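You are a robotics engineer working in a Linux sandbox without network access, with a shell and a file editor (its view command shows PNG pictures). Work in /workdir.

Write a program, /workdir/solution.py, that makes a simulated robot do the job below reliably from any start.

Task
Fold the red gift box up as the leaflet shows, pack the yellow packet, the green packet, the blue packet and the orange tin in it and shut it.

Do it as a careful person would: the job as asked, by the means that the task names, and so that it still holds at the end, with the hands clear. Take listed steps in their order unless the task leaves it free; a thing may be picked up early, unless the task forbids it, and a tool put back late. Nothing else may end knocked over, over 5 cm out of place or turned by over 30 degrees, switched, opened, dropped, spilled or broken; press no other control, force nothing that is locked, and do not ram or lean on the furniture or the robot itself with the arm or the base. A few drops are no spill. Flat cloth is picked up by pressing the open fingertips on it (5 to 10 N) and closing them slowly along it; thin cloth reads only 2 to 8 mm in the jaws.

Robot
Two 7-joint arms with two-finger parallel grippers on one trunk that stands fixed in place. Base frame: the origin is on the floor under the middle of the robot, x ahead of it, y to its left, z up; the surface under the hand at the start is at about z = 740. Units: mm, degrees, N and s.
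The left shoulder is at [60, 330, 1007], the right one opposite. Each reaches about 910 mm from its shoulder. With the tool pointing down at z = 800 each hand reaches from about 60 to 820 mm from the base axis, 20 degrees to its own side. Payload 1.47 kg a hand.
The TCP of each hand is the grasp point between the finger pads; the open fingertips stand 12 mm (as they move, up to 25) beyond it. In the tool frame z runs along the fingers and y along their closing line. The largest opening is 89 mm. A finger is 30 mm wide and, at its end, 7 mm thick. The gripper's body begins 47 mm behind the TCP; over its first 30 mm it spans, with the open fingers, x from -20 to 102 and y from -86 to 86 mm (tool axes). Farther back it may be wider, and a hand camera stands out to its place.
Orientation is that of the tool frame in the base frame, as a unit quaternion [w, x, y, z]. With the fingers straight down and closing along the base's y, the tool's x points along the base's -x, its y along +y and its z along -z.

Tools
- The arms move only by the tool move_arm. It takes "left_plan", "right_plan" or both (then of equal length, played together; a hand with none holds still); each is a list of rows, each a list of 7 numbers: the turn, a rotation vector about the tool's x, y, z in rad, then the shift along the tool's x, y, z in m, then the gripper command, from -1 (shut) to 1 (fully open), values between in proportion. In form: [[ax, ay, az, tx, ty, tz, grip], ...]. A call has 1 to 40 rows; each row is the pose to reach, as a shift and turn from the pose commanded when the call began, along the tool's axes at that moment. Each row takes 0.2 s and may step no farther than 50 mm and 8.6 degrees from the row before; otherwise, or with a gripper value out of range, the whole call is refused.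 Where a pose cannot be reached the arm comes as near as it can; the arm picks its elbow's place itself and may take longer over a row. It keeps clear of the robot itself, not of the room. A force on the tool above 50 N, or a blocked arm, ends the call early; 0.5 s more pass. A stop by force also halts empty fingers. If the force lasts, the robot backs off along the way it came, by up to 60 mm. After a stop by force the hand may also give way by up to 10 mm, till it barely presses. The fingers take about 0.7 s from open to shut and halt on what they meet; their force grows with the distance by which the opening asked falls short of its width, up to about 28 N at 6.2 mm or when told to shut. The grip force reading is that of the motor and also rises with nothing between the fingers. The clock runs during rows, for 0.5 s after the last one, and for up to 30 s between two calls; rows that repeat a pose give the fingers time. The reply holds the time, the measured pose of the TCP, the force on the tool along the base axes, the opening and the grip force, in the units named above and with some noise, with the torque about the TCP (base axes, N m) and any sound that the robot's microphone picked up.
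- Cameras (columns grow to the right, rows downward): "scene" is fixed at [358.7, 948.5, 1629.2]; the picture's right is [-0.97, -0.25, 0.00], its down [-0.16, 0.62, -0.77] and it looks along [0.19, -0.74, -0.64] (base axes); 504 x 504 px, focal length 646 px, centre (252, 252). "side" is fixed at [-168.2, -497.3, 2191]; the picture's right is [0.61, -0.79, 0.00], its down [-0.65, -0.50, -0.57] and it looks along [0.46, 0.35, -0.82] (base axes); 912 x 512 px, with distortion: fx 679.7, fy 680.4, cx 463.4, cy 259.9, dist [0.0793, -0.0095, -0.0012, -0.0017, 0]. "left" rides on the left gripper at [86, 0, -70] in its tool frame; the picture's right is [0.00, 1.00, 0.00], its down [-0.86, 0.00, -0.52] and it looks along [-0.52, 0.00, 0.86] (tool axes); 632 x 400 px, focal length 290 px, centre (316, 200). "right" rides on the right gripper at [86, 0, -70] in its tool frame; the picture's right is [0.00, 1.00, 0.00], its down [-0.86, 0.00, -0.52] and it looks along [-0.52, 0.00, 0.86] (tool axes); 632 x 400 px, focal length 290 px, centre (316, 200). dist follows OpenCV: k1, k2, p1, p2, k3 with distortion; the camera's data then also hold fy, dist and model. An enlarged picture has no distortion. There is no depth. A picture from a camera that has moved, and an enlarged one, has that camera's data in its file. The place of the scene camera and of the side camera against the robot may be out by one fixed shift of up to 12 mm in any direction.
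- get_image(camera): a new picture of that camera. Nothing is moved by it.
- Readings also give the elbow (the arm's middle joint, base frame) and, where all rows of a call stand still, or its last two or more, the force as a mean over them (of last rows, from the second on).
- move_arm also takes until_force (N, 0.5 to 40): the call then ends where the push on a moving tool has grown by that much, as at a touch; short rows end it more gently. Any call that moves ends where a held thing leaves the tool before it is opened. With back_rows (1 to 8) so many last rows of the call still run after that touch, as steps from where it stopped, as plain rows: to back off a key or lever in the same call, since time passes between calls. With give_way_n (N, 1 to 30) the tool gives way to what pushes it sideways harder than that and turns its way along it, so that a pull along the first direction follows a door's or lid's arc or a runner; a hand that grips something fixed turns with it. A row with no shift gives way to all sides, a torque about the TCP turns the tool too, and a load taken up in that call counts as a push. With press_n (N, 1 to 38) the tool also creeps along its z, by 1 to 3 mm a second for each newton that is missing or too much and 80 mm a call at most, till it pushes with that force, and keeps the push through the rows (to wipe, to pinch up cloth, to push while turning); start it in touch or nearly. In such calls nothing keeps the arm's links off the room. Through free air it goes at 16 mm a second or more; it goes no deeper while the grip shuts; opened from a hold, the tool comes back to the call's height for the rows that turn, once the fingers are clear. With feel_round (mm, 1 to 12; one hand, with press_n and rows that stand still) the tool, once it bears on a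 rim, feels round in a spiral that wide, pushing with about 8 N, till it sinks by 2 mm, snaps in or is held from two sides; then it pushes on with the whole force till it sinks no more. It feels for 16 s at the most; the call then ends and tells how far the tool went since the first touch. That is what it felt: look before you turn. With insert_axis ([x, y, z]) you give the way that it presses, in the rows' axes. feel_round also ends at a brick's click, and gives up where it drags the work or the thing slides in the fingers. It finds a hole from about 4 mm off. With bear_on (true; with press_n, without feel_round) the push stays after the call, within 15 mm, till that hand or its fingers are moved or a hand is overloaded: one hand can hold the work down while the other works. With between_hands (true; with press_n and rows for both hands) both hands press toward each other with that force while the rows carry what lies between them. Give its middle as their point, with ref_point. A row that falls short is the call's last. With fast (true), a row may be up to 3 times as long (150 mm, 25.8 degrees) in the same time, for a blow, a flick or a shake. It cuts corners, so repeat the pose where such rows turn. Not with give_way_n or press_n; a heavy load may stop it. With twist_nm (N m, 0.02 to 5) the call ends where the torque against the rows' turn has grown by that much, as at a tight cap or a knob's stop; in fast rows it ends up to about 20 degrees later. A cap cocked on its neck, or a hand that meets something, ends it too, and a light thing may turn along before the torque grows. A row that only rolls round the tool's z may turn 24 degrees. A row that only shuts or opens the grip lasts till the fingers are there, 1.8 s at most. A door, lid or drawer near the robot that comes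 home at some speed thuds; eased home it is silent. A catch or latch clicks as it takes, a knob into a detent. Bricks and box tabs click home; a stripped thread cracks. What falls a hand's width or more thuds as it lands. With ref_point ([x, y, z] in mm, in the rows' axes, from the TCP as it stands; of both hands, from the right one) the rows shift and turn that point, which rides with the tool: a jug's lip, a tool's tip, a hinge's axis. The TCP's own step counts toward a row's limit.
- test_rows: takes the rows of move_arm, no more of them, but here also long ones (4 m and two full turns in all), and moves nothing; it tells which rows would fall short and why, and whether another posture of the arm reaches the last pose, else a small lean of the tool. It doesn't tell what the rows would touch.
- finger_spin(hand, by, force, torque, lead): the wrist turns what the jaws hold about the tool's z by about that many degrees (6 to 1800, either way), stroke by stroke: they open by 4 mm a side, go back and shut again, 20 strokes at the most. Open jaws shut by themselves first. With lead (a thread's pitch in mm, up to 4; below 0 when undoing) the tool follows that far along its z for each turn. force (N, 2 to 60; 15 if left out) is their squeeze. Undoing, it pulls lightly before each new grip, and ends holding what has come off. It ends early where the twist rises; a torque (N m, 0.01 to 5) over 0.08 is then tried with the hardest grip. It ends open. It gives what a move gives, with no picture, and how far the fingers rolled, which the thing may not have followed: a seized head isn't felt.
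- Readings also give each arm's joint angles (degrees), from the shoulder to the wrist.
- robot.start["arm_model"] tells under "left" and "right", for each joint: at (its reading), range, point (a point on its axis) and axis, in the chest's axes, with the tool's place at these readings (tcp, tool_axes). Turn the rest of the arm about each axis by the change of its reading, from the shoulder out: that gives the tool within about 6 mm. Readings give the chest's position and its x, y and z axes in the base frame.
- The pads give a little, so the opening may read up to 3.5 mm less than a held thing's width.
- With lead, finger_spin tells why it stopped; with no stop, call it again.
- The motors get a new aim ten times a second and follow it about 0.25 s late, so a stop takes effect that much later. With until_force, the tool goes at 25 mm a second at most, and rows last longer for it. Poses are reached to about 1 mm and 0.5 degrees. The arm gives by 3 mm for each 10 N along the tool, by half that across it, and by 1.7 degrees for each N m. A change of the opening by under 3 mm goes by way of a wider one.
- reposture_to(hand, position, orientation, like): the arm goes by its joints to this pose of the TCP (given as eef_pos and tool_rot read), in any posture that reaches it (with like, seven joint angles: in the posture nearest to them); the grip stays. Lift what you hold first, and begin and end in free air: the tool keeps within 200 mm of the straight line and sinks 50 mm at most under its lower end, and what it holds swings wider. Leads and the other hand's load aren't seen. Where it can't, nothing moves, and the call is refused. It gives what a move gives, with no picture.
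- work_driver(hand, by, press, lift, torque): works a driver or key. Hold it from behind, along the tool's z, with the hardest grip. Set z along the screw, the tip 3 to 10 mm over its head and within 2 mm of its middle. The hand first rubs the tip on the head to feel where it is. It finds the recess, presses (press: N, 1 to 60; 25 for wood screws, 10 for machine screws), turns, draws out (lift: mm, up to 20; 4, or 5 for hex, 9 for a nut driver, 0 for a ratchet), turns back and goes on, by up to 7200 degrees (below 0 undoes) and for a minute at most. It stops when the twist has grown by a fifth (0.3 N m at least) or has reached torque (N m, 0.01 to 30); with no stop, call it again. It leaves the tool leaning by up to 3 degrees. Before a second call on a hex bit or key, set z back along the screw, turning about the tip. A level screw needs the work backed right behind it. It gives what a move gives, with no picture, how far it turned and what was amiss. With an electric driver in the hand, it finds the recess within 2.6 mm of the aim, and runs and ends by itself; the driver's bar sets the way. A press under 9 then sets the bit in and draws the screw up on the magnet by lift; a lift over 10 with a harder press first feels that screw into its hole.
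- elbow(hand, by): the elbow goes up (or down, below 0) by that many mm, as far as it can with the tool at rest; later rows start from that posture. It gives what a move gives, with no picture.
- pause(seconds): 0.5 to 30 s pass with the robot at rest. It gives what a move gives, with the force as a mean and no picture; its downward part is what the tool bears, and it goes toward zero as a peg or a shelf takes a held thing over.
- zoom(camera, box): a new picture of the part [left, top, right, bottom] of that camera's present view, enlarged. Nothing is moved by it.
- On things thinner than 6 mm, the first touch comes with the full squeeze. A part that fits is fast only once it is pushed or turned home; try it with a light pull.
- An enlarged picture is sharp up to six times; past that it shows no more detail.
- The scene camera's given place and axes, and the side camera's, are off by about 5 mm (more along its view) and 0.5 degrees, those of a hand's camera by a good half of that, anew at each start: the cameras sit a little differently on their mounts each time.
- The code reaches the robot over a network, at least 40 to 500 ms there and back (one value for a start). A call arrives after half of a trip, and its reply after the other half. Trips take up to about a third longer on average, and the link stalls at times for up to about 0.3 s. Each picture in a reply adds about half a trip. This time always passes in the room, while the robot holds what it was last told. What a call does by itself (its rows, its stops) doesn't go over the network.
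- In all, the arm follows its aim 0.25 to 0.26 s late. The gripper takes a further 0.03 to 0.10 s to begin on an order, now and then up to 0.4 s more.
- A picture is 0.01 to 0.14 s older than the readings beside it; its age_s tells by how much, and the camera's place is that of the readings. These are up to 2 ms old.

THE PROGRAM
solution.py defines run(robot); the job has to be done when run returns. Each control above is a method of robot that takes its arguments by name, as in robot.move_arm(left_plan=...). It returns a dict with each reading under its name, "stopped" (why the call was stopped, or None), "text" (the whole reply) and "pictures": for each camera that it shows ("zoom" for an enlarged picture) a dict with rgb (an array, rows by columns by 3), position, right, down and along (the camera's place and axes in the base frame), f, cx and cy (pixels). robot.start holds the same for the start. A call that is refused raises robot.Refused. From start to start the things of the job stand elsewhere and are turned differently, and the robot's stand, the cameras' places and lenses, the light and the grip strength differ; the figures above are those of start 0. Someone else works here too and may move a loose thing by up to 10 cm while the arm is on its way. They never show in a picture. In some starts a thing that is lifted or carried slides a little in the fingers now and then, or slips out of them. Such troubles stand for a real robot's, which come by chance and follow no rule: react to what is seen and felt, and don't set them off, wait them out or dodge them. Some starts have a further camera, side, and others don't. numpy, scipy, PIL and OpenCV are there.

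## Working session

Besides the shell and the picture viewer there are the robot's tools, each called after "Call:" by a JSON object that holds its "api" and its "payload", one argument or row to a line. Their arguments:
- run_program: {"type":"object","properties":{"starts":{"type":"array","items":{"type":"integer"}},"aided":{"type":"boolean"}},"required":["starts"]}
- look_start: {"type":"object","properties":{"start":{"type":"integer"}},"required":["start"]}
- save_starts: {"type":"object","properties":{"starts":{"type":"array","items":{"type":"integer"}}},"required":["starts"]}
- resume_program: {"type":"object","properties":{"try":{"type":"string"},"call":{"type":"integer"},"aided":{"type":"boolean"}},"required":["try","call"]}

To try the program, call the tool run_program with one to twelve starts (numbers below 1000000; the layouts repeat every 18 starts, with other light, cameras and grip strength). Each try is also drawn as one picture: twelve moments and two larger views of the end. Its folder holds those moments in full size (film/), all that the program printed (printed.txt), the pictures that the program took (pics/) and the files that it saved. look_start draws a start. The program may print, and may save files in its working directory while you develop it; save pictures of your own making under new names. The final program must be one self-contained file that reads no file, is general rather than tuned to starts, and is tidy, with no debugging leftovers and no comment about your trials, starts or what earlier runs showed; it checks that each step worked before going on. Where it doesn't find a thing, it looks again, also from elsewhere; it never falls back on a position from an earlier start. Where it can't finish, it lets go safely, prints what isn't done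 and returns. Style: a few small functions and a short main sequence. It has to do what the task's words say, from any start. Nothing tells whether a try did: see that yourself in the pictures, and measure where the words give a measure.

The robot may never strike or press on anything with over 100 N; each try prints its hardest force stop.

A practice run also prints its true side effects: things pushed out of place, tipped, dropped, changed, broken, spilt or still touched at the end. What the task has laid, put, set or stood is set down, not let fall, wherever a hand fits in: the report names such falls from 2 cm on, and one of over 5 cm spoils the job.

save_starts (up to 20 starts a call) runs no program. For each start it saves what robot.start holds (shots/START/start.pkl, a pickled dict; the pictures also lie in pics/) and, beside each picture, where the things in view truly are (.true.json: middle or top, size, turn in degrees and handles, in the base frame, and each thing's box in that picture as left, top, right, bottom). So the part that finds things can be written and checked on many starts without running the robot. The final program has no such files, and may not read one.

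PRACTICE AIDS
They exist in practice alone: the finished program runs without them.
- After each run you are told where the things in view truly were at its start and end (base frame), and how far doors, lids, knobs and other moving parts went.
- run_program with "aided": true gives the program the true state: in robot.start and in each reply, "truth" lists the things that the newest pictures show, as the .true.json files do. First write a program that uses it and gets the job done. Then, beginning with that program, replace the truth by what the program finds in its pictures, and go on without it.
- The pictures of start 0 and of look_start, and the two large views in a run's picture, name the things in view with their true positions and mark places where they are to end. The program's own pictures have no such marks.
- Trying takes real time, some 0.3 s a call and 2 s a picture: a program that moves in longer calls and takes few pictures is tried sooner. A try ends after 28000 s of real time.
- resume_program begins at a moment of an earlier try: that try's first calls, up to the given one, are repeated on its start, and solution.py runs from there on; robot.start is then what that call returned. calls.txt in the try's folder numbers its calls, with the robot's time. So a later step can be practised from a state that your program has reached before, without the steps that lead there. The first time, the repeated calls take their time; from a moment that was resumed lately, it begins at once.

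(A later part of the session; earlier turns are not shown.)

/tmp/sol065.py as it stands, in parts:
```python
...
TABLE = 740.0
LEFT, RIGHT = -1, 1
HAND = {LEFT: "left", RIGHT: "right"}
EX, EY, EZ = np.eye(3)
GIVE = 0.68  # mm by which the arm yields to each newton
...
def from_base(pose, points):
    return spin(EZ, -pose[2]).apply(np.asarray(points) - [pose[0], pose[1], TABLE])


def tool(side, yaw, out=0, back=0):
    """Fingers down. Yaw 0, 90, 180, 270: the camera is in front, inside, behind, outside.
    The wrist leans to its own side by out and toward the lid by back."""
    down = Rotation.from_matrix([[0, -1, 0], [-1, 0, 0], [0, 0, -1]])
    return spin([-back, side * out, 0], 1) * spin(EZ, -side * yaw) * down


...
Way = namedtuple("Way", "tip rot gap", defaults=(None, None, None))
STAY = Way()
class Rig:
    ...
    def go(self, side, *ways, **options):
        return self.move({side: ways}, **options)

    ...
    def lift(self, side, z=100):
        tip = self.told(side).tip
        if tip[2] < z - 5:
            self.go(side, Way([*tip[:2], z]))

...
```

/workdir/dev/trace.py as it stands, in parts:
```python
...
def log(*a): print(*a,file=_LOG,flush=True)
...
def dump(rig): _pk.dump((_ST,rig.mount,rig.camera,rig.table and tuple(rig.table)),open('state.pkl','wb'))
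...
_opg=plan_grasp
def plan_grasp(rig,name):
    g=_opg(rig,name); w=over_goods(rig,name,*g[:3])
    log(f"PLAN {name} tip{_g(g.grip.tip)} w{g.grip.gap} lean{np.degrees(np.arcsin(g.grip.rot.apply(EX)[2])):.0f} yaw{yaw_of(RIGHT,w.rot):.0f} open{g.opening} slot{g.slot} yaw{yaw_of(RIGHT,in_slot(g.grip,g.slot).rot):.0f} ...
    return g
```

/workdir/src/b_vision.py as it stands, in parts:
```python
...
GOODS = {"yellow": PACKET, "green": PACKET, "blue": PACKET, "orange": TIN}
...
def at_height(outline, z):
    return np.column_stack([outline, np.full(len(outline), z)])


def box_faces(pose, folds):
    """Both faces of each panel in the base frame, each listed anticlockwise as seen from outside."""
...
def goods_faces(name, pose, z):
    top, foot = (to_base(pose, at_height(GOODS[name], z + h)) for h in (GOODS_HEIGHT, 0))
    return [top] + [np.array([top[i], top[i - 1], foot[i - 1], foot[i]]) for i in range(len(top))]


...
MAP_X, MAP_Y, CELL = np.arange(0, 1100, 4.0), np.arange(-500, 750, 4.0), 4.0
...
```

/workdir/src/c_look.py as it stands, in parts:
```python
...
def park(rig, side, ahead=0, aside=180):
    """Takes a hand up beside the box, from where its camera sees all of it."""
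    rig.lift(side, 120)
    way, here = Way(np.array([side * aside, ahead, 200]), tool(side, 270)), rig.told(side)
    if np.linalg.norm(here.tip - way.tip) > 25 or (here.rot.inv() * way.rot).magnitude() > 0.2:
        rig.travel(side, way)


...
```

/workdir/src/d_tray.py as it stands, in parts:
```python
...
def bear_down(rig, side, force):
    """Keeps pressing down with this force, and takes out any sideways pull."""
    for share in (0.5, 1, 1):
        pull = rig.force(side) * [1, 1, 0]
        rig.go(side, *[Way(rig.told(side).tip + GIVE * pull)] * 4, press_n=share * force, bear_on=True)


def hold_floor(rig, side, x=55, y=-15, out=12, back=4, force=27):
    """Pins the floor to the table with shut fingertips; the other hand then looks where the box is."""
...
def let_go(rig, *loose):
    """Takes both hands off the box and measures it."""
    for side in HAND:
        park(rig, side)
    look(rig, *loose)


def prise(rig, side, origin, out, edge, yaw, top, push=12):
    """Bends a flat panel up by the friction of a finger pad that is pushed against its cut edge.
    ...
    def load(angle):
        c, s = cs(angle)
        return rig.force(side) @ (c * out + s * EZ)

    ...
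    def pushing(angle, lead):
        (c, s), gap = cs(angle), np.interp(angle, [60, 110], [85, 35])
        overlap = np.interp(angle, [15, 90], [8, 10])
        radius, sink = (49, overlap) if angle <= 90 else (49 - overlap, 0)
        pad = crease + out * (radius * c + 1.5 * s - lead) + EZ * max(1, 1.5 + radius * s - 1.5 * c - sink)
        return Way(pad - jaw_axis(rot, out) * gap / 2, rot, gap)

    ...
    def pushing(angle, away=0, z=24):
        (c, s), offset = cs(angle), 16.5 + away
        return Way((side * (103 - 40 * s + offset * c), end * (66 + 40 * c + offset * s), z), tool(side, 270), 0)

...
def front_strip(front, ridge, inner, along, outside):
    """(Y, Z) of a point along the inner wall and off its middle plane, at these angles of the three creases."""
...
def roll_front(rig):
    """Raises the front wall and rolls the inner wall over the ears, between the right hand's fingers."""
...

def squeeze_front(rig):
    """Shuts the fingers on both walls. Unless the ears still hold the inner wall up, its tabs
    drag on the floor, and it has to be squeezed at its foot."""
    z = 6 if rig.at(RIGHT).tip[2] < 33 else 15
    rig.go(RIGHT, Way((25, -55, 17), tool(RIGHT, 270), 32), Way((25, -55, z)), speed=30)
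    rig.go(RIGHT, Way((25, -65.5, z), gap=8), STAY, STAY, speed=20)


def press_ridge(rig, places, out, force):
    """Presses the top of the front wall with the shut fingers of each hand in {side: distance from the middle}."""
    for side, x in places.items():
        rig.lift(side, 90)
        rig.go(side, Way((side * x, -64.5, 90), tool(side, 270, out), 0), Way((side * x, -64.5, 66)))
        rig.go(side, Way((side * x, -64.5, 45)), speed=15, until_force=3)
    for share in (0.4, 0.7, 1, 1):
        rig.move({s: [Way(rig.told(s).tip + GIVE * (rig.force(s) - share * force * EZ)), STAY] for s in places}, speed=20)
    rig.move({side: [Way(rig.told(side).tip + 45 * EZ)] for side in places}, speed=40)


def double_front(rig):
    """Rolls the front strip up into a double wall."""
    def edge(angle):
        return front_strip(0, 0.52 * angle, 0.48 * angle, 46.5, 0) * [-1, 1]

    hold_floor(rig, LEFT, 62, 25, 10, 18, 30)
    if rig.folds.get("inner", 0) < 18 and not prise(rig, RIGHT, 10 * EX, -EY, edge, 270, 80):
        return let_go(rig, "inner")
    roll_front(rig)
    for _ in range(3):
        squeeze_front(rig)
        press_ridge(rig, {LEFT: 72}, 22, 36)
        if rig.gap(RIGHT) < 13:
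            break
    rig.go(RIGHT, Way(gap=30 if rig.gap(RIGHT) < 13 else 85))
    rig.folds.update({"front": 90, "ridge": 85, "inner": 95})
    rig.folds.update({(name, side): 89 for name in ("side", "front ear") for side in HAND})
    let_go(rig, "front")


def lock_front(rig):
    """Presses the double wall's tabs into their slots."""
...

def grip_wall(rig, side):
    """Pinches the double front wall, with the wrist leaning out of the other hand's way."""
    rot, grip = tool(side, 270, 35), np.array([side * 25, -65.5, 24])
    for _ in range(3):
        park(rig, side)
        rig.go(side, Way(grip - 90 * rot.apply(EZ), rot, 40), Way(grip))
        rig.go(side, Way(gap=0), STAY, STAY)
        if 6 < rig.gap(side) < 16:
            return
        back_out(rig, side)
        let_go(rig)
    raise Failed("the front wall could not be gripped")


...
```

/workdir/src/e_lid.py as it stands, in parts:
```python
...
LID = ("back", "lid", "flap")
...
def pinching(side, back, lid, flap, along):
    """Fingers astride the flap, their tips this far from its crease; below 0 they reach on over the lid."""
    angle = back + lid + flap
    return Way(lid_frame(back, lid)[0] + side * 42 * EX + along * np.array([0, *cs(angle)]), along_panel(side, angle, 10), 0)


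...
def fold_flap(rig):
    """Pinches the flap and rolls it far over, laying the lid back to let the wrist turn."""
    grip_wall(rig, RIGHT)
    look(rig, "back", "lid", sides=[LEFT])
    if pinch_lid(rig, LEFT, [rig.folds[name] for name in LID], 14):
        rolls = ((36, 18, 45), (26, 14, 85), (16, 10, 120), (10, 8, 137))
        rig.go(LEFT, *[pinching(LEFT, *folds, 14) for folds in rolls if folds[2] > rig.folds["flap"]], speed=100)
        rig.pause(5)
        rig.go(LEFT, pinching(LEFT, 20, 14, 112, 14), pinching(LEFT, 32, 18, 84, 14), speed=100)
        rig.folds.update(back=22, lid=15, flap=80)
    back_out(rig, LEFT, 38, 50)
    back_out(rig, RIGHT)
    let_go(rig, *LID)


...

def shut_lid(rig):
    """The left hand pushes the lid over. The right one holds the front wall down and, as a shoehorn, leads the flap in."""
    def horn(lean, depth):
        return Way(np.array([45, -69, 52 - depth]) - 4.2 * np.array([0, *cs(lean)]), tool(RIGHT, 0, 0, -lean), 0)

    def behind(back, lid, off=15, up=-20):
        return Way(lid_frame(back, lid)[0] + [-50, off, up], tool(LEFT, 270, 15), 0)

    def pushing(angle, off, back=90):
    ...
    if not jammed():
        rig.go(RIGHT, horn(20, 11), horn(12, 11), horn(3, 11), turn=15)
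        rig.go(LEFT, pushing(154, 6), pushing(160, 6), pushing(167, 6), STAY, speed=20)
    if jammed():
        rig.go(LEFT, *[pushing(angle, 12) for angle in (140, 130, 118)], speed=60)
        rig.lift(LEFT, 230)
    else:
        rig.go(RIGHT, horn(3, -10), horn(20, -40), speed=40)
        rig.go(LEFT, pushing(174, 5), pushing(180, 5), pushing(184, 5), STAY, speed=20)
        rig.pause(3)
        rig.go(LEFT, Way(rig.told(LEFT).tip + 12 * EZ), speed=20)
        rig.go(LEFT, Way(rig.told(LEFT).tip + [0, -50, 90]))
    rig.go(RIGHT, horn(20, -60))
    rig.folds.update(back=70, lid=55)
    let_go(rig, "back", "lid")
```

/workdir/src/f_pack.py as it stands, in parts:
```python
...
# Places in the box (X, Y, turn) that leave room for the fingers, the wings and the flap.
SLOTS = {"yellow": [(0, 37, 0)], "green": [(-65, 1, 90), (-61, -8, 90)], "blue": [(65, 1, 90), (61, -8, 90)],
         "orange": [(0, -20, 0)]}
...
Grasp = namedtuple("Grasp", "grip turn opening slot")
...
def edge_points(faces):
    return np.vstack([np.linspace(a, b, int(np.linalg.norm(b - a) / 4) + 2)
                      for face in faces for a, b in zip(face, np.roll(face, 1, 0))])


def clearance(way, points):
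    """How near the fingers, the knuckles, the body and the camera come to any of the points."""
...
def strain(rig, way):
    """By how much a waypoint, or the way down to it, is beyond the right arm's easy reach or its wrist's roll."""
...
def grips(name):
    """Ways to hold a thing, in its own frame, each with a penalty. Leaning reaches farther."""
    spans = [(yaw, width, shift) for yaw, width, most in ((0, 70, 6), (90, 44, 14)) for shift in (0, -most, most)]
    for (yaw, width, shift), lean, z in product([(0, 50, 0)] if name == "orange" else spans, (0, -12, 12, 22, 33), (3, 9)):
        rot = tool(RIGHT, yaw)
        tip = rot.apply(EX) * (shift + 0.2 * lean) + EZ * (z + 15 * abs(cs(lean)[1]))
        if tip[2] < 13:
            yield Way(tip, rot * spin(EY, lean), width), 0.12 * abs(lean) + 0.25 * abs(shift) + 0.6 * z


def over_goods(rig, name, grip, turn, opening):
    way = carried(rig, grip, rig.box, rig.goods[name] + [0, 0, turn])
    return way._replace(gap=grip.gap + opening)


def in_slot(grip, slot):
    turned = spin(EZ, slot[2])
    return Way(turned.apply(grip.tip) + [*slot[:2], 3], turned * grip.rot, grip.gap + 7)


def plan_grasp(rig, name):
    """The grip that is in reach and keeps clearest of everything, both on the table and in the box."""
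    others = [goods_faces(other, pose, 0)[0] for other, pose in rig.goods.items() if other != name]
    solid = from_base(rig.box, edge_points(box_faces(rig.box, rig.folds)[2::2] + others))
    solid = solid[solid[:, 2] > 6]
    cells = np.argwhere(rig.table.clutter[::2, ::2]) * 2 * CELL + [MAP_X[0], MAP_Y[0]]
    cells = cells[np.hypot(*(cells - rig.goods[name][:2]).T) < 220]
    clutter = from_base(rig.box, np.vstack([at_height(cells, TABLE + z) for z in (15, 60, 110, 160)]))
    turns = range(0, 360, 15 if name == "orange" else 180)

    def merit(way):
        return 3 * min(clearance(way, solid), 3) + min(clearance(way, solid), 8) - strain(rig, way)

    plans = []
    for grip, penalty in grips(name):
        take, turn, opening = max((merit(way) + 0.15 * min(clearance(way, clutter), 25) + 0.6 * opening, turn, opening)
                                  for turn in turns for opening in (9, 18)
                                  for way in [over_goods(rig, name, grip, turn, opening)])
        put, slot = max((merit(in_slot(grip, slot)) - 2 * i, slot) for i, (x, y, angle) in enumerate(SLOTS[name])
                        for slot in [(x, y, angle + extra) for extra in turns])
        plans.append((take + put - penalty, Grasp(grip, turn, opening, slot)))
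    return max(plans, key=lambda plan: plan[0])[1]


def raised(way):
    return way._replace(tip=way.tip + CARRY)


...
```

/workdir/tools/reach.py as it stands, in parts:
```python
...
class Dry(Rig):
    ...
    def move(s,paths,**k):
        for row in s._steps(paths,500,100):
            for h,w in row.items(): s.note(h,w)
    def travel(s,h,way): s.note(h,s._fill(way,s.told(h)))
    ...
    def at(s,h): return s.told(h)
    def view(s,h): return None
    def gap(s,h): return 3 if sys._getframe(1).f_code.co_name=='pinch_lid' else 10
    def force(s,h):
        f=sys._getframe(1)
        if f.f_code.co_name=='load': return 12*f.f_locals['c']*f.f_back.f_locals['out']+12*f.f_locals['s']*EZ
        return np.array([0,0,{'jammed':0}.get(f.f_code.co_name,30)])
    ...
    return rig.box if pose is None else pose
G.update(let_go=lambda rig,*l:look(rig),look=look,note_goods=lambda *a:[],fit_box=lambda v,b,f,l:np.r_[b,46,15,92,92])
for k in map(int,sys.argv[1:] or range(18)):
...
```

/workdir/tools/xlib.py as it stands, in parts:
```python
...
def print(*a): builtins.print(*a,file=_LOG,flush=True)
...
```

```bash
cd /workdir && NOBOX=1 tools/seg 066_start17 147 251 | grep -v -E "park|hold_floor|bear_down|press_ridge:80[123]|roll_front:78[01]|prise:(69|70[34])" | sed 's/l(-6[0-9] 2[0-9] [0-9])F([^)]*)g0//; s/ | .*//' | cut -c1-120
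```

```text
#149 prise:707  r(9 -90 46)F(6 -6 10)g87 IW=52 FW=-0 WT=23
#150 prise:710  r(11 -135 11)F(1 0 -0)g84 IW=21 WT=7
#153 roll_front:783  r(25 -73 68)F(1 -1 2)g56 LFE=89 IW=38 RFE=89 FW=86 WT=18
#154 roll_front:785  r(24 -50 42)F(11 -9 29)g36 LFE=92 IW=92 RFE=92 FW=91
#155 squeeze_front:794  r(24 -49 36)F(13 -9 34)g40 IW=104 WT=20
#156 squeeze_front:795  r(24 -56 36)F(8 -2 30)g25 LFE=90 IW=110 RS=84 RFE=90 WT=26 LS=84
#160 press_ridge:805 l(-73 -66 59)F(0 -6 15)g0 IW=121 WT=55
#161 press_ridge:805 l(-73 -66 59)F(0 -1 23)g0 r(24 -62 25)F(3 -2 0)g10 IW=119 WT=59
#162 press_ridge:805 l(-73 -65 57)F(-0 -7 43)g0 IW=109 WT=72
#163 press_ridge:805 l(-73 -67 57)F(1 4 27)g0 IW=105 RS=89 WT=75 LS=89
#164 press_ridge:806 l(-72 -78 87)F(-0 -0 0)g0 IW=108 WT=72
#165 double_front:823 r(23 -63 25)F(-1 -0 0)g30 WT=70
LOOK #171 let_go:676 at (517 156 -89) q=0.99 err (-0.8 0.9 -0.6) front wall=90/90
#176 press_ridge:805 l(-63 -62 58)F(-1 -3 16)g0 r(64 -61 59)F(1 2 8)g0 IW=63 FW=88 WT=54
#177 press_ridge:805 l(-63 -60 54)F(-1 2 17)g0 r(63 -59 53)F(3 -0 16)g0 IW=61 RS=90 WT=95 LS=90
#178 press_ridge:805 l(-63 -59 54)F(1 -8 44)g0 r(63 -57 52)F(5 -3 36)g0 WT=97
#179 press_ridge:805 l(-63 -60 54)F(-1 4 30)g0 r(63 -58 53)F(-0 -0 32)g0 
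#180 press_ridge:806 l(-64 -71 82)F(0 -0 0)g0 r(69 -65 72)F(-0 -1 1)g0 LFE=84 IW=64 RS=86 RFE=84 FW=53 WT=50 LS=86
LOOK #186 let_go:676 at (506 151 -96) q=0.96 err (-0.0 0.5 -0.1) front wall=54/53
#195 roll_front:783  r(25 -76 68)F(-0 0 0)g55 
#196 roll_front:785  r(23 -52 42)F(10 -6 28)g39 LFE=117 IW=74 RS=92 RFE=117 FW=90 WT=37 LS=92
#197 squeeze_front:794  r(23 -49 44)F(15 -9 42)g39 IW=68 WT=43
#198 squeeze_front:795  r(22 -49 45)F(9 4 39)g33 IW=64 WT=46
#202 press_ridge:805 l(-72 -62 57)F(0 -1 9)g0 
#203 press_ridge:805 l(-73 -60 56)F(1 -5 28)g0 
#204 press_ridge:805 l(-73 -59 56)F(1 -5 38)g0 
#205 press_ridge:805 l(-73 -60 55)F(-1 2 31)g0 
#206 press_ridge:806 l(-72 -70 82)F(-0 -1 -0)g0 r(21 -49 45)F(-1 0 5)g8 IW=72 FW=76 WT=52
#207 double_front:823 r(22 -49 46)F(-0 0 4)g30 
LOOK #213 let_go:676 at (485 154 -94) q=0.97 err (-0.1 0.1 0.1) front wall=52/54
#222 roll_front:783  r(27 -77 66)F(0 -0 1)g55 
#223 roll_front:785  r(23 -54 41)F(10 -6 26)g39 LFE=112 IW=77 RS=92 RFE=113 FW=90 WT=38 LS=92
#224 squeeze_front:794  r(23 -50 42)F(14 -10 42)g40 IW=70 FW=91 WT=44
#225 squeeze_front:795  r(23 -51 43)F(6 6 34)g36 IW=67 WT=47
#229 press_ridge:805 l(-72 -61 58)F(-0 -3 12)g0 r(21 -49 46)F(0 1 5)g8 RS=88 WT=74 LS=88
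#230 press_ridge:805 l(-73 -61 57)F(2 -5 25)g0 r(21 -50 45)F(-1 1 4)g8 WT=76
#231 press_ridge:805 l(-73 -61 57)F(0 -7 42)g0 r(21 -50 45)F(-2 1 4)g8 WT=81
#232 press_ridge:805 l(-73 -65 57)F(0 0 29)g0 r(21 -50 45)F(1 0 4)g8 LFE=90 RFE=90 FW=88 WT=90
#233 press_ridge:806 l(-71 -75 85)F(-1 0 -0)g0 r(21 -49 46)F(1 1 7)g8 WT=76
#234 double_front:823 r(20 -51 47)F(-1 1 8)g30 IW=70 FW=84 WT=62
LOOK #240 let_go:676 at (475 154 -95) q=0.97 err (-0.6 1.2 -0.5) front wall=54/54
#248 roll_front:783  r(25 -77 67)F(-0 -0 -0)g55 
#249 roll_front:785  r(23 -58 29)F(2 -7 7)g37 LFE=93 IW=83 RFE=93 FW=91 WT=60
#250 squeeze_front:794  r(23 -64 8)F(5 -14 5)g41 LFE=91 IW=105 RFE=91 WT=66
#251 squeeze_front:795  r(23 -66 8)F(-3 -2 2)g35 IW=110 RS=88 WT=69 LS=88
```

```bash
cd /workdir && grep -E "LOOK.*shut_lid" runs/066_start{1,4,12,17}/log.txt | sed 's/ | .*//; s/.*start//' | cut -c1-140; NOBOX=1 tools/seg 066_start1 262 285 | grep -v park | sed 's/ | .*//' | cut -c1-200;  NOBOX=1 tools/seg 066_start12 346 368 | grep -v park | sed 's/ | .*//' | cut -c1-160
```

```text
1/log.txt:LOOK #379 t864 let_go:676<shut_lid at (455 211 -90) q=0.89 err (-1.1 0.7 -0.5) back wall=85/25 lid=123/93
4/log.txt:LOOK #387 t823 let_go:676<shut_lid at (458 208 -89) q=0.99 err (-0.4 0.3 0.2) back wall=87/25 lid=81/93
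4/log.txt:LOOK #407 t868 let_go:676<shut_lid at (458 209 -89) q=0.99 err (-0.2 0.5 -0.0) back wall=86/25 lid=81/95
4/log.txt:LOOK #427 t913 let_go:676<shut_lid at (459 210 -89) q=0.98 err (-0.4 1.2 0.2) back wall=86/25 lid=82/95
4/log.txt:LOOK #447 t958 let_go:676<shut_lid at (460 210 -89) q=0.99 err (-0.7 0.0 0.4) back wall=86/25 lid=82/95
12/log.txt:LOOK #414 t997 let_go:676<shut_lid at (418 242 -90) q=0.98 err (0.0 0.6 -0.5) back wall=87/23 lid=79/93
12/log.txt:LOOK #434 t1046 let_go:676<shut_lid at (420 243 -91) q=0.90 err (-0.0 0.3 -0.3) back wall=85/23 lid=121/95
17/log.txt:LOOK #543 t1082 let_go:676<shut_lid at (413 114 -89) q=0.98 err (-0.7 0.0 -0.4) back wall=89/24 lid=80/93
17/log.txt:LOOK #563 t1126 let_go:676<shut_lid at (414 115 -89) q=0.98 err (-0.6 0.6 0.5) back wall=87/24 lid=80/95
17/log.txt:LOOK #583 t1170 let_go:676<shut_lid at (416 119 -89) q=0.98 err (0.0 0.6 -0.3) back wall=87/24 lid=80/95
17/log.txt:LOOK #603 t1214 let_go:676<shut_lid at (417 118 -89) q=0.99 err (-1.0 -0.1 -0.4) back wall=87/24 lid=80/95
LOOK #262 wings q=0.93 93/93 89/90
#263 grip_wall:841 r(26 -65 23)F(1 0 -1)g40 
#264 grip_wall:842 r(25 -66 24)F(1 0 0)g10 
LOOK #266 fold_flap:1009 at (455 210 -90) q=0.91 err (-1.4 0.2 -0.9) back wall=47/45 lid=11/14
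#267 pinch_lid:946 l(-181 1 201)F(-0 0 -0)g56 
#269 pinch_lid:947 l(-42 178 158)F(0 -0 -0)g56 
#270 pinch_lid:948 l(-42 177 158)F(-1 -1 0)g3 LF=21
!! #271 fold_flap:1012 the left forearm leant on something, up to 20 N / stopped in row 12 (left hand): the arm was blocked; the commanded pose is now
#271 fold_flap:1012 l(-42 225 58)F(-1 -1 0)g3 WT=91 IW=90 BW=9 L=9 LF=136
#273 fold_flap:1014 l(-42 184 135)F(-0 0 2)g3 L=18 LF=85
#274 back_out:852 l(-42 184 136)F(0 0 -1)g38 L=14 LF=79
#275 back_out:854 l(-51 149 171)F(0 -0 0)g38 
#276 back_out:852 r(24 -66 23)F(-0 -0 -0)g35 
#277 back_out:854 r(63 -66 81)F(1 0 0)g35 
LOOK #282 let_go:676 at (454 210 -91) q=0.87 err (-0.9 0.5 -0.2) back wall=24/25 lid=14/13 lid flap=78/79
GOODS #282 pack:1242 y(207 -12)(-0 -2 0 -0) g(198 73)(-1 -3 0 1) b(233 215)(-1 -2 0 0) o(189 349)(2 -2 0 0)
PLAN yellow tip(0.0 0.0 3.0) w44 lean0 yaw22 open18 slot(0, 37, 180) yaw270 strain 0 0
#284 pick_up:1174 r(180 3 200)F(0 0 -1)g62 
#346 pick_up:1184 r(282 202 12)F(1 1 -0)g68 
#347 pick_up:1185 r(283 203 13)F(1 0 0)g50 
#348 pick_up:1186 r(283 203 14)F(0 1 0)g48 
!! #349 carry:1207 stopped in row 11 (right hand): the held thing left the tool; the commanded pose is now the measured one
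#349 carry:1207 r(238 106 86)F(1 -0 0)g38 
#350 look_down:1156 r(239 107 147)F(-1 0 -1)g38 
#351 look_down:1157 r(241 108 148)F(1 -1 -0)g89 
GOODS #353 look_down:1158 y(2 37)(1 0 3 1) g(-66 2)(-0 1 3 -1) b(66 0)(-0 -1 3 -0)
GOODS #355 look_down:1158 o(267 169)(-0 -1 0 0)
PLAN orange tip(0.0 2.4 12.1) w50 lean-12 yaw104 open18 slot(0, -20, 345) yaw15 strain 0 0
#356 pick_up:1174 r(342 200 176)F(-0 0 0)g68 
#358 pick_up:1175 r(270 167 86)F(1 -1 -1)g68 
GOODS #359 pick_up:1176 o(266 169)(0 0 0 0)
#360 pick_up:1183 r(271 168 41)F(-0 1 0)g68 
#361 pick_up:1184 r(270 168 13)F(0 0 1)g68 
#362 pick_up:1185 r(269 169 13)F(-1 -0 -0)g50 
#363 pick_up:1186 r(269 169 14)F(1 1 1)g49 
!! #364 carry:1207 stopped in row 7 (right hand): the held thing left the tool; the commanded pose is now the measured one
#364 carry:1207 r(257 147 86)F(-1 -0 1)g38 
#365 look_down:1156 r(259 149 150)F(0 0 -1)g38 
#366 look_down:1157 r(259 147 150)F(-0 -0 -0)g89 
GOODS #368 look_down:1158 y(2 37)(1 0 3 0) g(-66 2)(-1 0 3 -1) b(66 -0)(-1 -1 3 -0)
```

```bash
cd /workdir && sed -n '268,273p' runs/066_start1/calls.txt | cut -c1-300; grep -E "fold_flap:1012" runs/066_start*/log.txt runs/065_start*/log.txt | sed 's/ box (.*//' | cut -c1-150; ls runs/066_start1/film; cd tools; python - <<'E'
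import pickle
print(pickle.load(open('/workdir/runs/066_start1/state.pkl','rb'))[0][271]['aim'])
E
```

```text
268 609.4 s reposture_to
269 612.0 s move_arm
270 614.3 s move_arm
271 617.8 s move_arm
272 623.7 s pause
273 625.7 s move_arm
runs/066_start1/log.txt:!! #271 fold_flap:1012<fold_lid the left forearm leant on something, up to 20 N / stopped in row 12 (left hand): the arm was b
runs/066_start1/log.txt:  #271 t618 fold_flap:1012<fold_lid l(-42 225 58)F(-1 -1 0)g3 WT=91 IW=90 BW=9 L=9 LF=136
runs/066_start12/log.txt:  #276 t675 fold_flap:1012<fold_lid l(-40 226 56)F(1 -2 -0)g3 r(27 -65 22)F(-1 3 0)g10 BW=8 L=11 LF=136
runs/066_start17/log.txt:  #418 t838 fold_flap:1012<fold_lid l(-41 227 56)F(-1 -1 0)g3 L=11 BW=9 LF=136
runs/066_start4/log.txt:!! #279 fold_flap:1012<fold_lid the left forearm leant on something, up to 8 N
runs/066_start4/log.txt:  #279 t591 fold_flap:1012<fold_lid l(-41 225 57)F(-0 -3 0)g3 r(25 -66 24)F(-3 2 -0)g10 BW=9 L=10 LF=136
00_0s.png
01_32s.png
02_84s.png
03_117s.png
04_150s.png
05_203s.png
06_285s.png
07_359s.png
08_451s.png
09_557s.png
10_774s.png
11_865s.png
{-1: (array([658.1, 255.5, 807.9]), array([0.6289717 , 0.56197471, 0.32598533, 0.42698079])), 1: (array([388.7, 171.6, 783.2]), array([-0.67120341,  0.67820553,  0.21006366,  0.21306457]))}
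```

```bash
cd /workdir && tools/seg 066_start17 246 290 200 | grep -E "^#(246|249|250|251|252|258|261|271|274|282)|LOOK" | sed 's/ | .*//'; tools/seg 066_start17 153 165 200 | sed 's/l(-6[0-9] 2[0-9] [0-9])F([^)]*)g0//'
```

```text
LOOK #246 hold_floor:666 at (475 156 -95) q=0.98 err (0.9 0.6 0.6)
#249 roll_front:785 l(-61 24 5)F(-1 3 30)g0 r(23 -58 29)F(2 -7 7)g37 LFE=93 IW=83 RFE=93 FW=91 WT=60 box (0.9 -0.4 0.6) 
#250 squeeze_front:794 l(-62 25 5)F(-1 4 30)g0 r(23 -64 8)F(5 -14 5)g41 LFE=91 IW=105 RFE=91 WT=66 box (-0.3 2.5 0.6) 
#251 squeeze_front:795 l(-62 25 5)F(-0 4 29)g0 r(23 -66 8)F(-3 -2 2)g35 IW=110 RS=88 WT=69 LS=88 box (-0.3 2.5 0.6) 
#252 press_ridge:801 l(-65 16 90)F(0 -0 -1)g0 r(24 -64 8)F(-1 1 3)g34  box (1.5 4.7 0.6) 
#258 press_ridge:805 l(-70 -63 57)F(-2 0 34)g0 IW=106 WT=74 box (2.5 4.8 -0.4) 
#261 squeeze_front:795 r(24 -62 11)F(-1 3 9)g30 IW=99 WT=81 box (1.5 5.7 -0.4) 
#271 press_ridge:805 l(-77 -58 57)F(-0 -2 7)g0 IW=90 WT=89 box (5.2 -4.1 -4.4) touch
#274 squeeze_front:795 r(24 -64 10)F(-0 2 6)g31  box (6.4 -6.0 -4.4) tilt4 
#282 double_front:823 r(24 -64 11)F(0 -0 1)g85  box (7.5 -57.0 -3.4) 
LOOK #288 let_go:676 at (414 152 -98) q=0.99 err (-0.8 0.7 0.2) front wall=90/89
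#153 roll_front:783  r(25 -73 68)F(1 -1 2)g56 LFE=89 IW=38 RFE=89 FW=86 WT=18 box (-0.8 2.2 0.9) 
#154 roll_front:785  r(24 -50 42)F(11 -9 29)g36 LFE=92 IW=92 RFE=92 FW=91 box (-0.8 2.2 0.9) 
#155 squeeze_front:794  r(24 -49 36)F(13 -9 34)g40 IW=104 WT=20 box (-0.8 2.2 0.9) 
#156 squeeze_front:795  r(24 -56 36)F(8 -2 30)g25 LFE=90 IW=110 RS=84 RFE=90 WT=26 LS=84 box (-0.8 2.2 0.9) 
#157 press_ridge:801 l(-62 20 91)F(-0 -0 -0)g0 r(24 -57 32)F(8 -4 26)g22 IW=115 WT=31 box (-0.8 2.2 0.9) 
#158 press_ridge:802 l(-71 -67 66)F(0 0 1)g0 r(24 -61 26)F(6 -4 18)g14 IW=123 RS=87 WT=44 LS=87 box (-0.8 2.2 0.9) 
#159 press_ridge:803 l(-72 -67 61)F(0 -0 2)g0 WT=52 box (-0.8 2.2 -0.1) touch
#160 press_ridge:805 l(-73 -66 59)F(0 -6 15)g0 IW=121 WT=55 box (-0.8 2.2 -0.1) 
#161 press_ridge:805 l(-73 -66 59)F(0 -1 23)g0 r(24 -62 25)F(3 -2 0)g10 IW=119 WT=59 box (-0.8 3.2 0.9) 
#162 press_ridge:805 l(-73 -65 57)F(-0 -7 43)g0 IW=109 WT=72 box (-1.8 3.2 0.9) 
#163 press_ridge:805 l(-73 -67 57)F(1 4 27)g0 IW=105 RS=89 WT=75 LS=89 box (-1.8 3.2 0.9) tilt1 
#164 press_ridge:806 l(-72 -78 87)F(-0 -0 0)g0 IW=108 WT=72 box (-1.8 4.2 -0.1) 
#165 double_front:823 r(23 -63 25)F(-1 -0 0)g30 WT=70 box (-1.8 4.2 -0.1) 
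```

```bash
cd /workdir && python - <<'E'
def sub(p,old,new):
    s=open(p).read(); assert s.count(old)==1,(p,old,s.count(old)); open(p,'w').write(s.replace(old,new))
def cut(p,a,b,new):
    s=open(p).read(); i=s.index(a); j=s.index(b,i) if b else len(s); open(p,'w').write(s[:i]+new+s[j:])
d='src/d_tray.py'
cut(d,'def squeeze_front','def grip_wall','''def squeeze_front(rig):
    """Shuts the fingers on both walls and pulls harder till they lie together. Unless the ears still
    hold the inner wall up, its tabs drag on the floor, and it has to be squeezed at its foot."""
    z = 6 if rig.at(RIGHT).tip[2] < 33 else 15
    rig.go(RIGHT, Way((25, -55, 17), tool(RIGHT, 270), 32), Way((25, -55, z)), speed=30)
    rig.go(RIGHT, Way((25, -65.5, z), gap=0), speed=20)
    for pull in (0, 0, 3, 6, 9, 12, 15, 15, 15):
        rig.go(RIGHT, *[Way((25, -65.5 - pull, z))] * 6)
        if rig.gap(RIGHT) < 11:
            break
    rig.go(RIGHT, Way(rig.at(RIGHT).tip + GIVE * rig.force(RIGHT) * EY, gap=8), STAY, speed=30)


def press_ridge(rig, side, x, y, out):
    """Bears down on the top of the front wall with shut fingers."""
    rig.lift(side, 90)
    rig.go(side, Way((side * x, y, 90), tool(side, 270, out), 0), Way((side * x, y, 66)))
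    rig.go(side, Way((side * x, y, 45)), speed=15, until_force=3)
    bear_down(rig, side, 34)


def lock_front(rig):
    """Rolls the front strip up into a double wall and presses its tabs into the slots."""
    def edge(angle):
        return front_strip(0, 0.52 * angle, 0.48 * angle, 46.5, 0) * [-1, 1]

    hold_floor(rig, LEFT, 62, 25, 10, 18, 30)
    if rig.folds.get("front", 0) > 75:
        rig.go(RIGHT, Way((25, -55, 100), tool(RIGHT, 270), 55), Way((25, -55, 30)))
    elif rig.folds.get("inner", 0) > 18 or prise(rig, RIGHT, 10 * EX, -EY, edge, 270, 80):
        roll_front(rig)
    else:
        return let_go(rig, "inner")
    squeeze_front(rig)
    y = np.clip(rig.at(RIGHT).tip[1] + 1, -75, -60)
    press_ridge(rig, LEFT, 72, y, 22)
    rig.go(RIGHT, Way(gap=min(rig.gap(RIGHT) + 20, 85)), STAY)
    press_ridge(rig, RIGHT, 62, y, 14)
    rig.move({side: [Way(rig.at(side).tip + h * EZ) for h in (0, 25)] for side in HAND}, speed=40)
    rig.folds.update({"front": 90, "ridge": 85, "inner": 95})
    rig.folds.update({(name, side): 89 for name in ("side", "front ear") for side in HAND})
    let_go(rig, "front")


''')
e='src/e_lid.py'
sub(e,'(26, 14, 85), (16, 10, 120), (10, 8, 137))','(24, 13, 85), (13, 8, 120), (6, 4, 137))')
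sub(e,'pinching(LEFT, 20, 14, 112, 14), pinching(LEFT, 32, 18, 84, 14)','pinching(LEFT, 18, 12, 112, 14), pinching(LEFT, 32, 18, 84, 14)')
sub(e,'''    rig.folds.update(back=70, lid=55)
    let_go(rig, "back", "lid")
''','''    measure_lid(rig)
''')
sub(e,'def shut_lid(rig):','''def measure_lid(rig):
    """A lid that is ajar shows against the table when seen across the box."""
    for side in HAND:
        park(rig, side)
    rig.travel(LEFT, Way((-130, -35, 160), tool(LEFT, 0, 25), 0))
    values = fit_box([rig.view(side) for side in HAND], rig.box, {**rig.folds, "back": 88, "lid": 92}, ("back", "lid"))
    if values is not None and values[3:].sum() > 176:
        rig.folds.update(back=88, lid=92)
        park(rig, LEFT)
    else:
        rig.folds.update(back=55, lid=30)
        let_go(rig, *LID)


def shut_lid(rig):''')
sub(e,'pushing(184, 5), STAY','pushing(183.5, 5), STAY')
f='src/f_pack.py'
cut(f,'def plan_grasp','def raised','''def plan_grasp(rig, name):
    """The grip that is in reach and keeps clearest of everything, both on the table and in the box."""
    card = from_base(rig.box, edge_points(box_faces(rig.box, rig.folds)[2::2]))
    card = card[card[:, 2] > 6]
    others = from_base(rig.box, edge_points([goods_faces(other, rig.goods[other], 0)[0] for other in GOODS if other != name]))
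    cells = np.argwhere(rig.table.clutter[::2, ::2]) * 2 * CELL + [MAP_X[0], MAP_Y[0]]
    cells = cells[np.hypot(*(cells - rig.goods[name][:2]).T) < 220]
    clutter = from_base(rig.box, np.vstack([at_height(cells, TABLE + z) for z in (15, 60, 110, 160)]))
    turns = range(0, 360, 15 if name == "orange" else 180)

    def merit(way):
        room = min(clearance(way, card), clearance(way, others) + 2)
        return 3 * min(room, 2) + 0.6 * min(room, 8) - strain(rig, way)

    plans = []
    for grip, penalty in grips(name):
        take, turn, opening = max((merit(way) + 0.15 * min(clearance(way, clutter), 25) + 0.6 * opening, turn, opening)
                                  for turn in turns for opening in (9, 18)
                                  for way in [over_goods(rig, name, grip, turn, opening)])
        put, slot = max((merit(in_slot(grip, slot)) - 2 * i, slot) for i, (x, y, angle) in enumerate(SLOTS[name])
                        for slot in [(x, y, angle + extra) for extra in turns])
        plans.append((take + put - penalty, Grasp(grip, turn, opening, slot)))
    return max(plans, key=lambda plan: plan[0])[1]


''')
sub(f,'(0, -12, 12, 22, 33), (3, 9)):','(0, -12, 12, 22, 33), (2, 7)):')
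sub(f,'        if tip[2] < 13:\n','        if tip[2] < 11:\n')
sub(f,'+ 0.6 * z\n','+ 0.9 * z\n')
sub(f,'"green": [(-65, 1, 90), (-61, -8, 90)], "blue": [(65, 1, 90), (61, -8, 90)]','"green": [(-66, 1, 90), (-63, -8, 90)], "blue": [(66, 1, 90), (63, -8, 90)]')
E
cat >> dev/trace.py <<'E'
_ofb=fit_box
def fit_box(views,pose,folds,loose):
    v=_ofb(views,pose,folds,loose)
    if _sys._getframe(1).f_code.co_name=='measure_lid':
        log(f'LOOK #{_N[0]} lid q={_q[0]:.2f}',v,_T.get('lid',{}).get('now'),_T.get('back wall',{}).get('now')); _pk.dump(([(w.picture,w.mount) for w in views],(pose,folds),loose,dict(_T)),open(f'look{_N[0]:03d}.pkl','wb'))
    return v
E
cd tools; sed -i 's/G.update(let_go/G.update(measure_lid=lambda rig:0,let_go/' reach.py; python plantest.py | cut -c1-130
```

```text
0 110 w44 l0 z2 o18 c17/19 s0/0 | w70 l0 z2 o18 c8/3 s0/0 | w70 l0 z2 o18 c30/3 s0/0 | w50 l0 z2 o18 c97/2 s0/0 2.5s
1 204 w44 l0 z2 o18 c15/19 s0/0 | w70 l-12 z5 o18 c9/3 s0/0 | w70 l0 z2 o18 c16/3 s0/0 | w50 l33 z10 o18 c80/1 s0/0 2.5s
2 110 w44 l0 z2 o18 c37/19 s0/0 | w70 l0 z2 o18 c39/3 s0/0 | w70 l0 z2 o18 c69/3 s0/0 | w50 l0 z2 o18 c17/2 s0/0 2.4s
3 110 w44 l0 z2 o18 c56/19 s0/0 | w70 l0 z2 o18 c50/3 s0/0 | w70 l0 z2 o18 c12/3 s0/0 | w50 l22 z8 o18 c99/2 s0/0 2.4s
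4 213 w44 l0 z2 o18 c27/19 s0/0 | w70 l-12 z5 o18 c31/3 s0/0 | w70 l0 z2 o18 c63/3 s0/0 | w50 l22 z8 o18 c52/1 s0/0 2.4s
5 110 w44 l0 z2 o18 c69/19 s0/0 | w70 l0 z2 o18 c90/3 s0/0 | w70 l22 z8 o18 c37/1 s13/0 | w50 l-12 z5 o18 c99/2 s0/0 2.4s
6 221 w44 l0 z2 o18 c44/19 s0/0 | w70 l-12 z5 o18 c13/3 s0/0 | w70 l12 z5 o18 c2/3 s0/0 | w50 l22 z8 o18 c40/1 s0/0 2.4s
7 134 w44 l0 z2 o18 c15/19 s0/0 | w70 l0 z2 o18 c36/3 s0/0 | w70 l0 z2 o18 c42/3 s0/0 | w50 l0 z2 o18 c67/2 s0/0 2.4s
8 115 w44 l0 z2 o18 c34/19 s0/0 | w70 l0 z2 o18 c6/3 s0/0 | w70 l0 z2 o18 c37/3 s0/0 | w50 l0 z2 o18 c84/2 s0/0 2.4s
9 110 w44 l0 z2 o18 c36/19 s0/0 | w70 l0 z2 o18 c35/3 s0/0 | w70 l0 z2 o18 c31/3 s0/0 | w50 l0 z2 o18 c89/2 s0/0 1.9s
10 110 w44 l0 z2 o18 c8/19 s0/0 | w70 l0 z2 o18 c21/3 s0/0 | w70 l0 z2 o18 c19/3 s0/0 | w50 l22 z8 o18 c62/2 s0/0 2.3s
11 148 w70 l0 z2 o18 c20/7 s0/0 | w70 l0 z2 o18 c33/3 s0/0 | w44 l12 z10 o18 c52/-2 s0/0 | w50 l-12 z5 o18 c75/0 s0/0 2.6s
12 252 w70 l-12 z5 o18 c13/10 s0/0 | w70 l12 z5 o18 c38/3 s0/5 | w70 l0 z2 o18 c15/3 s0/0 | w50 l0 z2 o18 c88/2 s0/0 2.5s
13 146 w44 l0 z2 o18 c36/19 s0/0 | w70 l0 z2 o18 c63/3 s0/0 | w70 l0 z2 o18 c69/3 s0/0 | w50 l0 z2 o18 c99/2 s0/0 2.4s
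14 110 w44 l0 z2 o18 c27/19 s0/0 | w70 l0 z2 o18 c34/3 s0/0 | w70 l0 z2 o18 c99/3 s0/0 | w50 l0 z2 o18 c35/2 s0/0 2.4s
15 116 w44 l0 z2 o18 c27/19 s0/0 | w70 l0 z2 o18 c15/3 s0/0 | w70 l0 z2 o18 c26/3 s0/0 | w50 l0 z2 o18 c36/2 s0/0 2.5s
16 174 w44 l0 z2 o18 c27/19 s0/0 | w70 l0 z2 o18 c2/3 s0/0 | w70 l0 z2 o18 c34/3 s0/0 | w50 l0 z2 o18 c90/2 s0/0 2.5s
17 162 w44 l0 z2 o18 c44/19 s0/0 | w70 l0 z2 o18 c69/3 s0/0 | w70 l22 z8 o18 c13/1 s0/0 | w50 l0 z2 o18 c92/2 s0/0 2.8s
```

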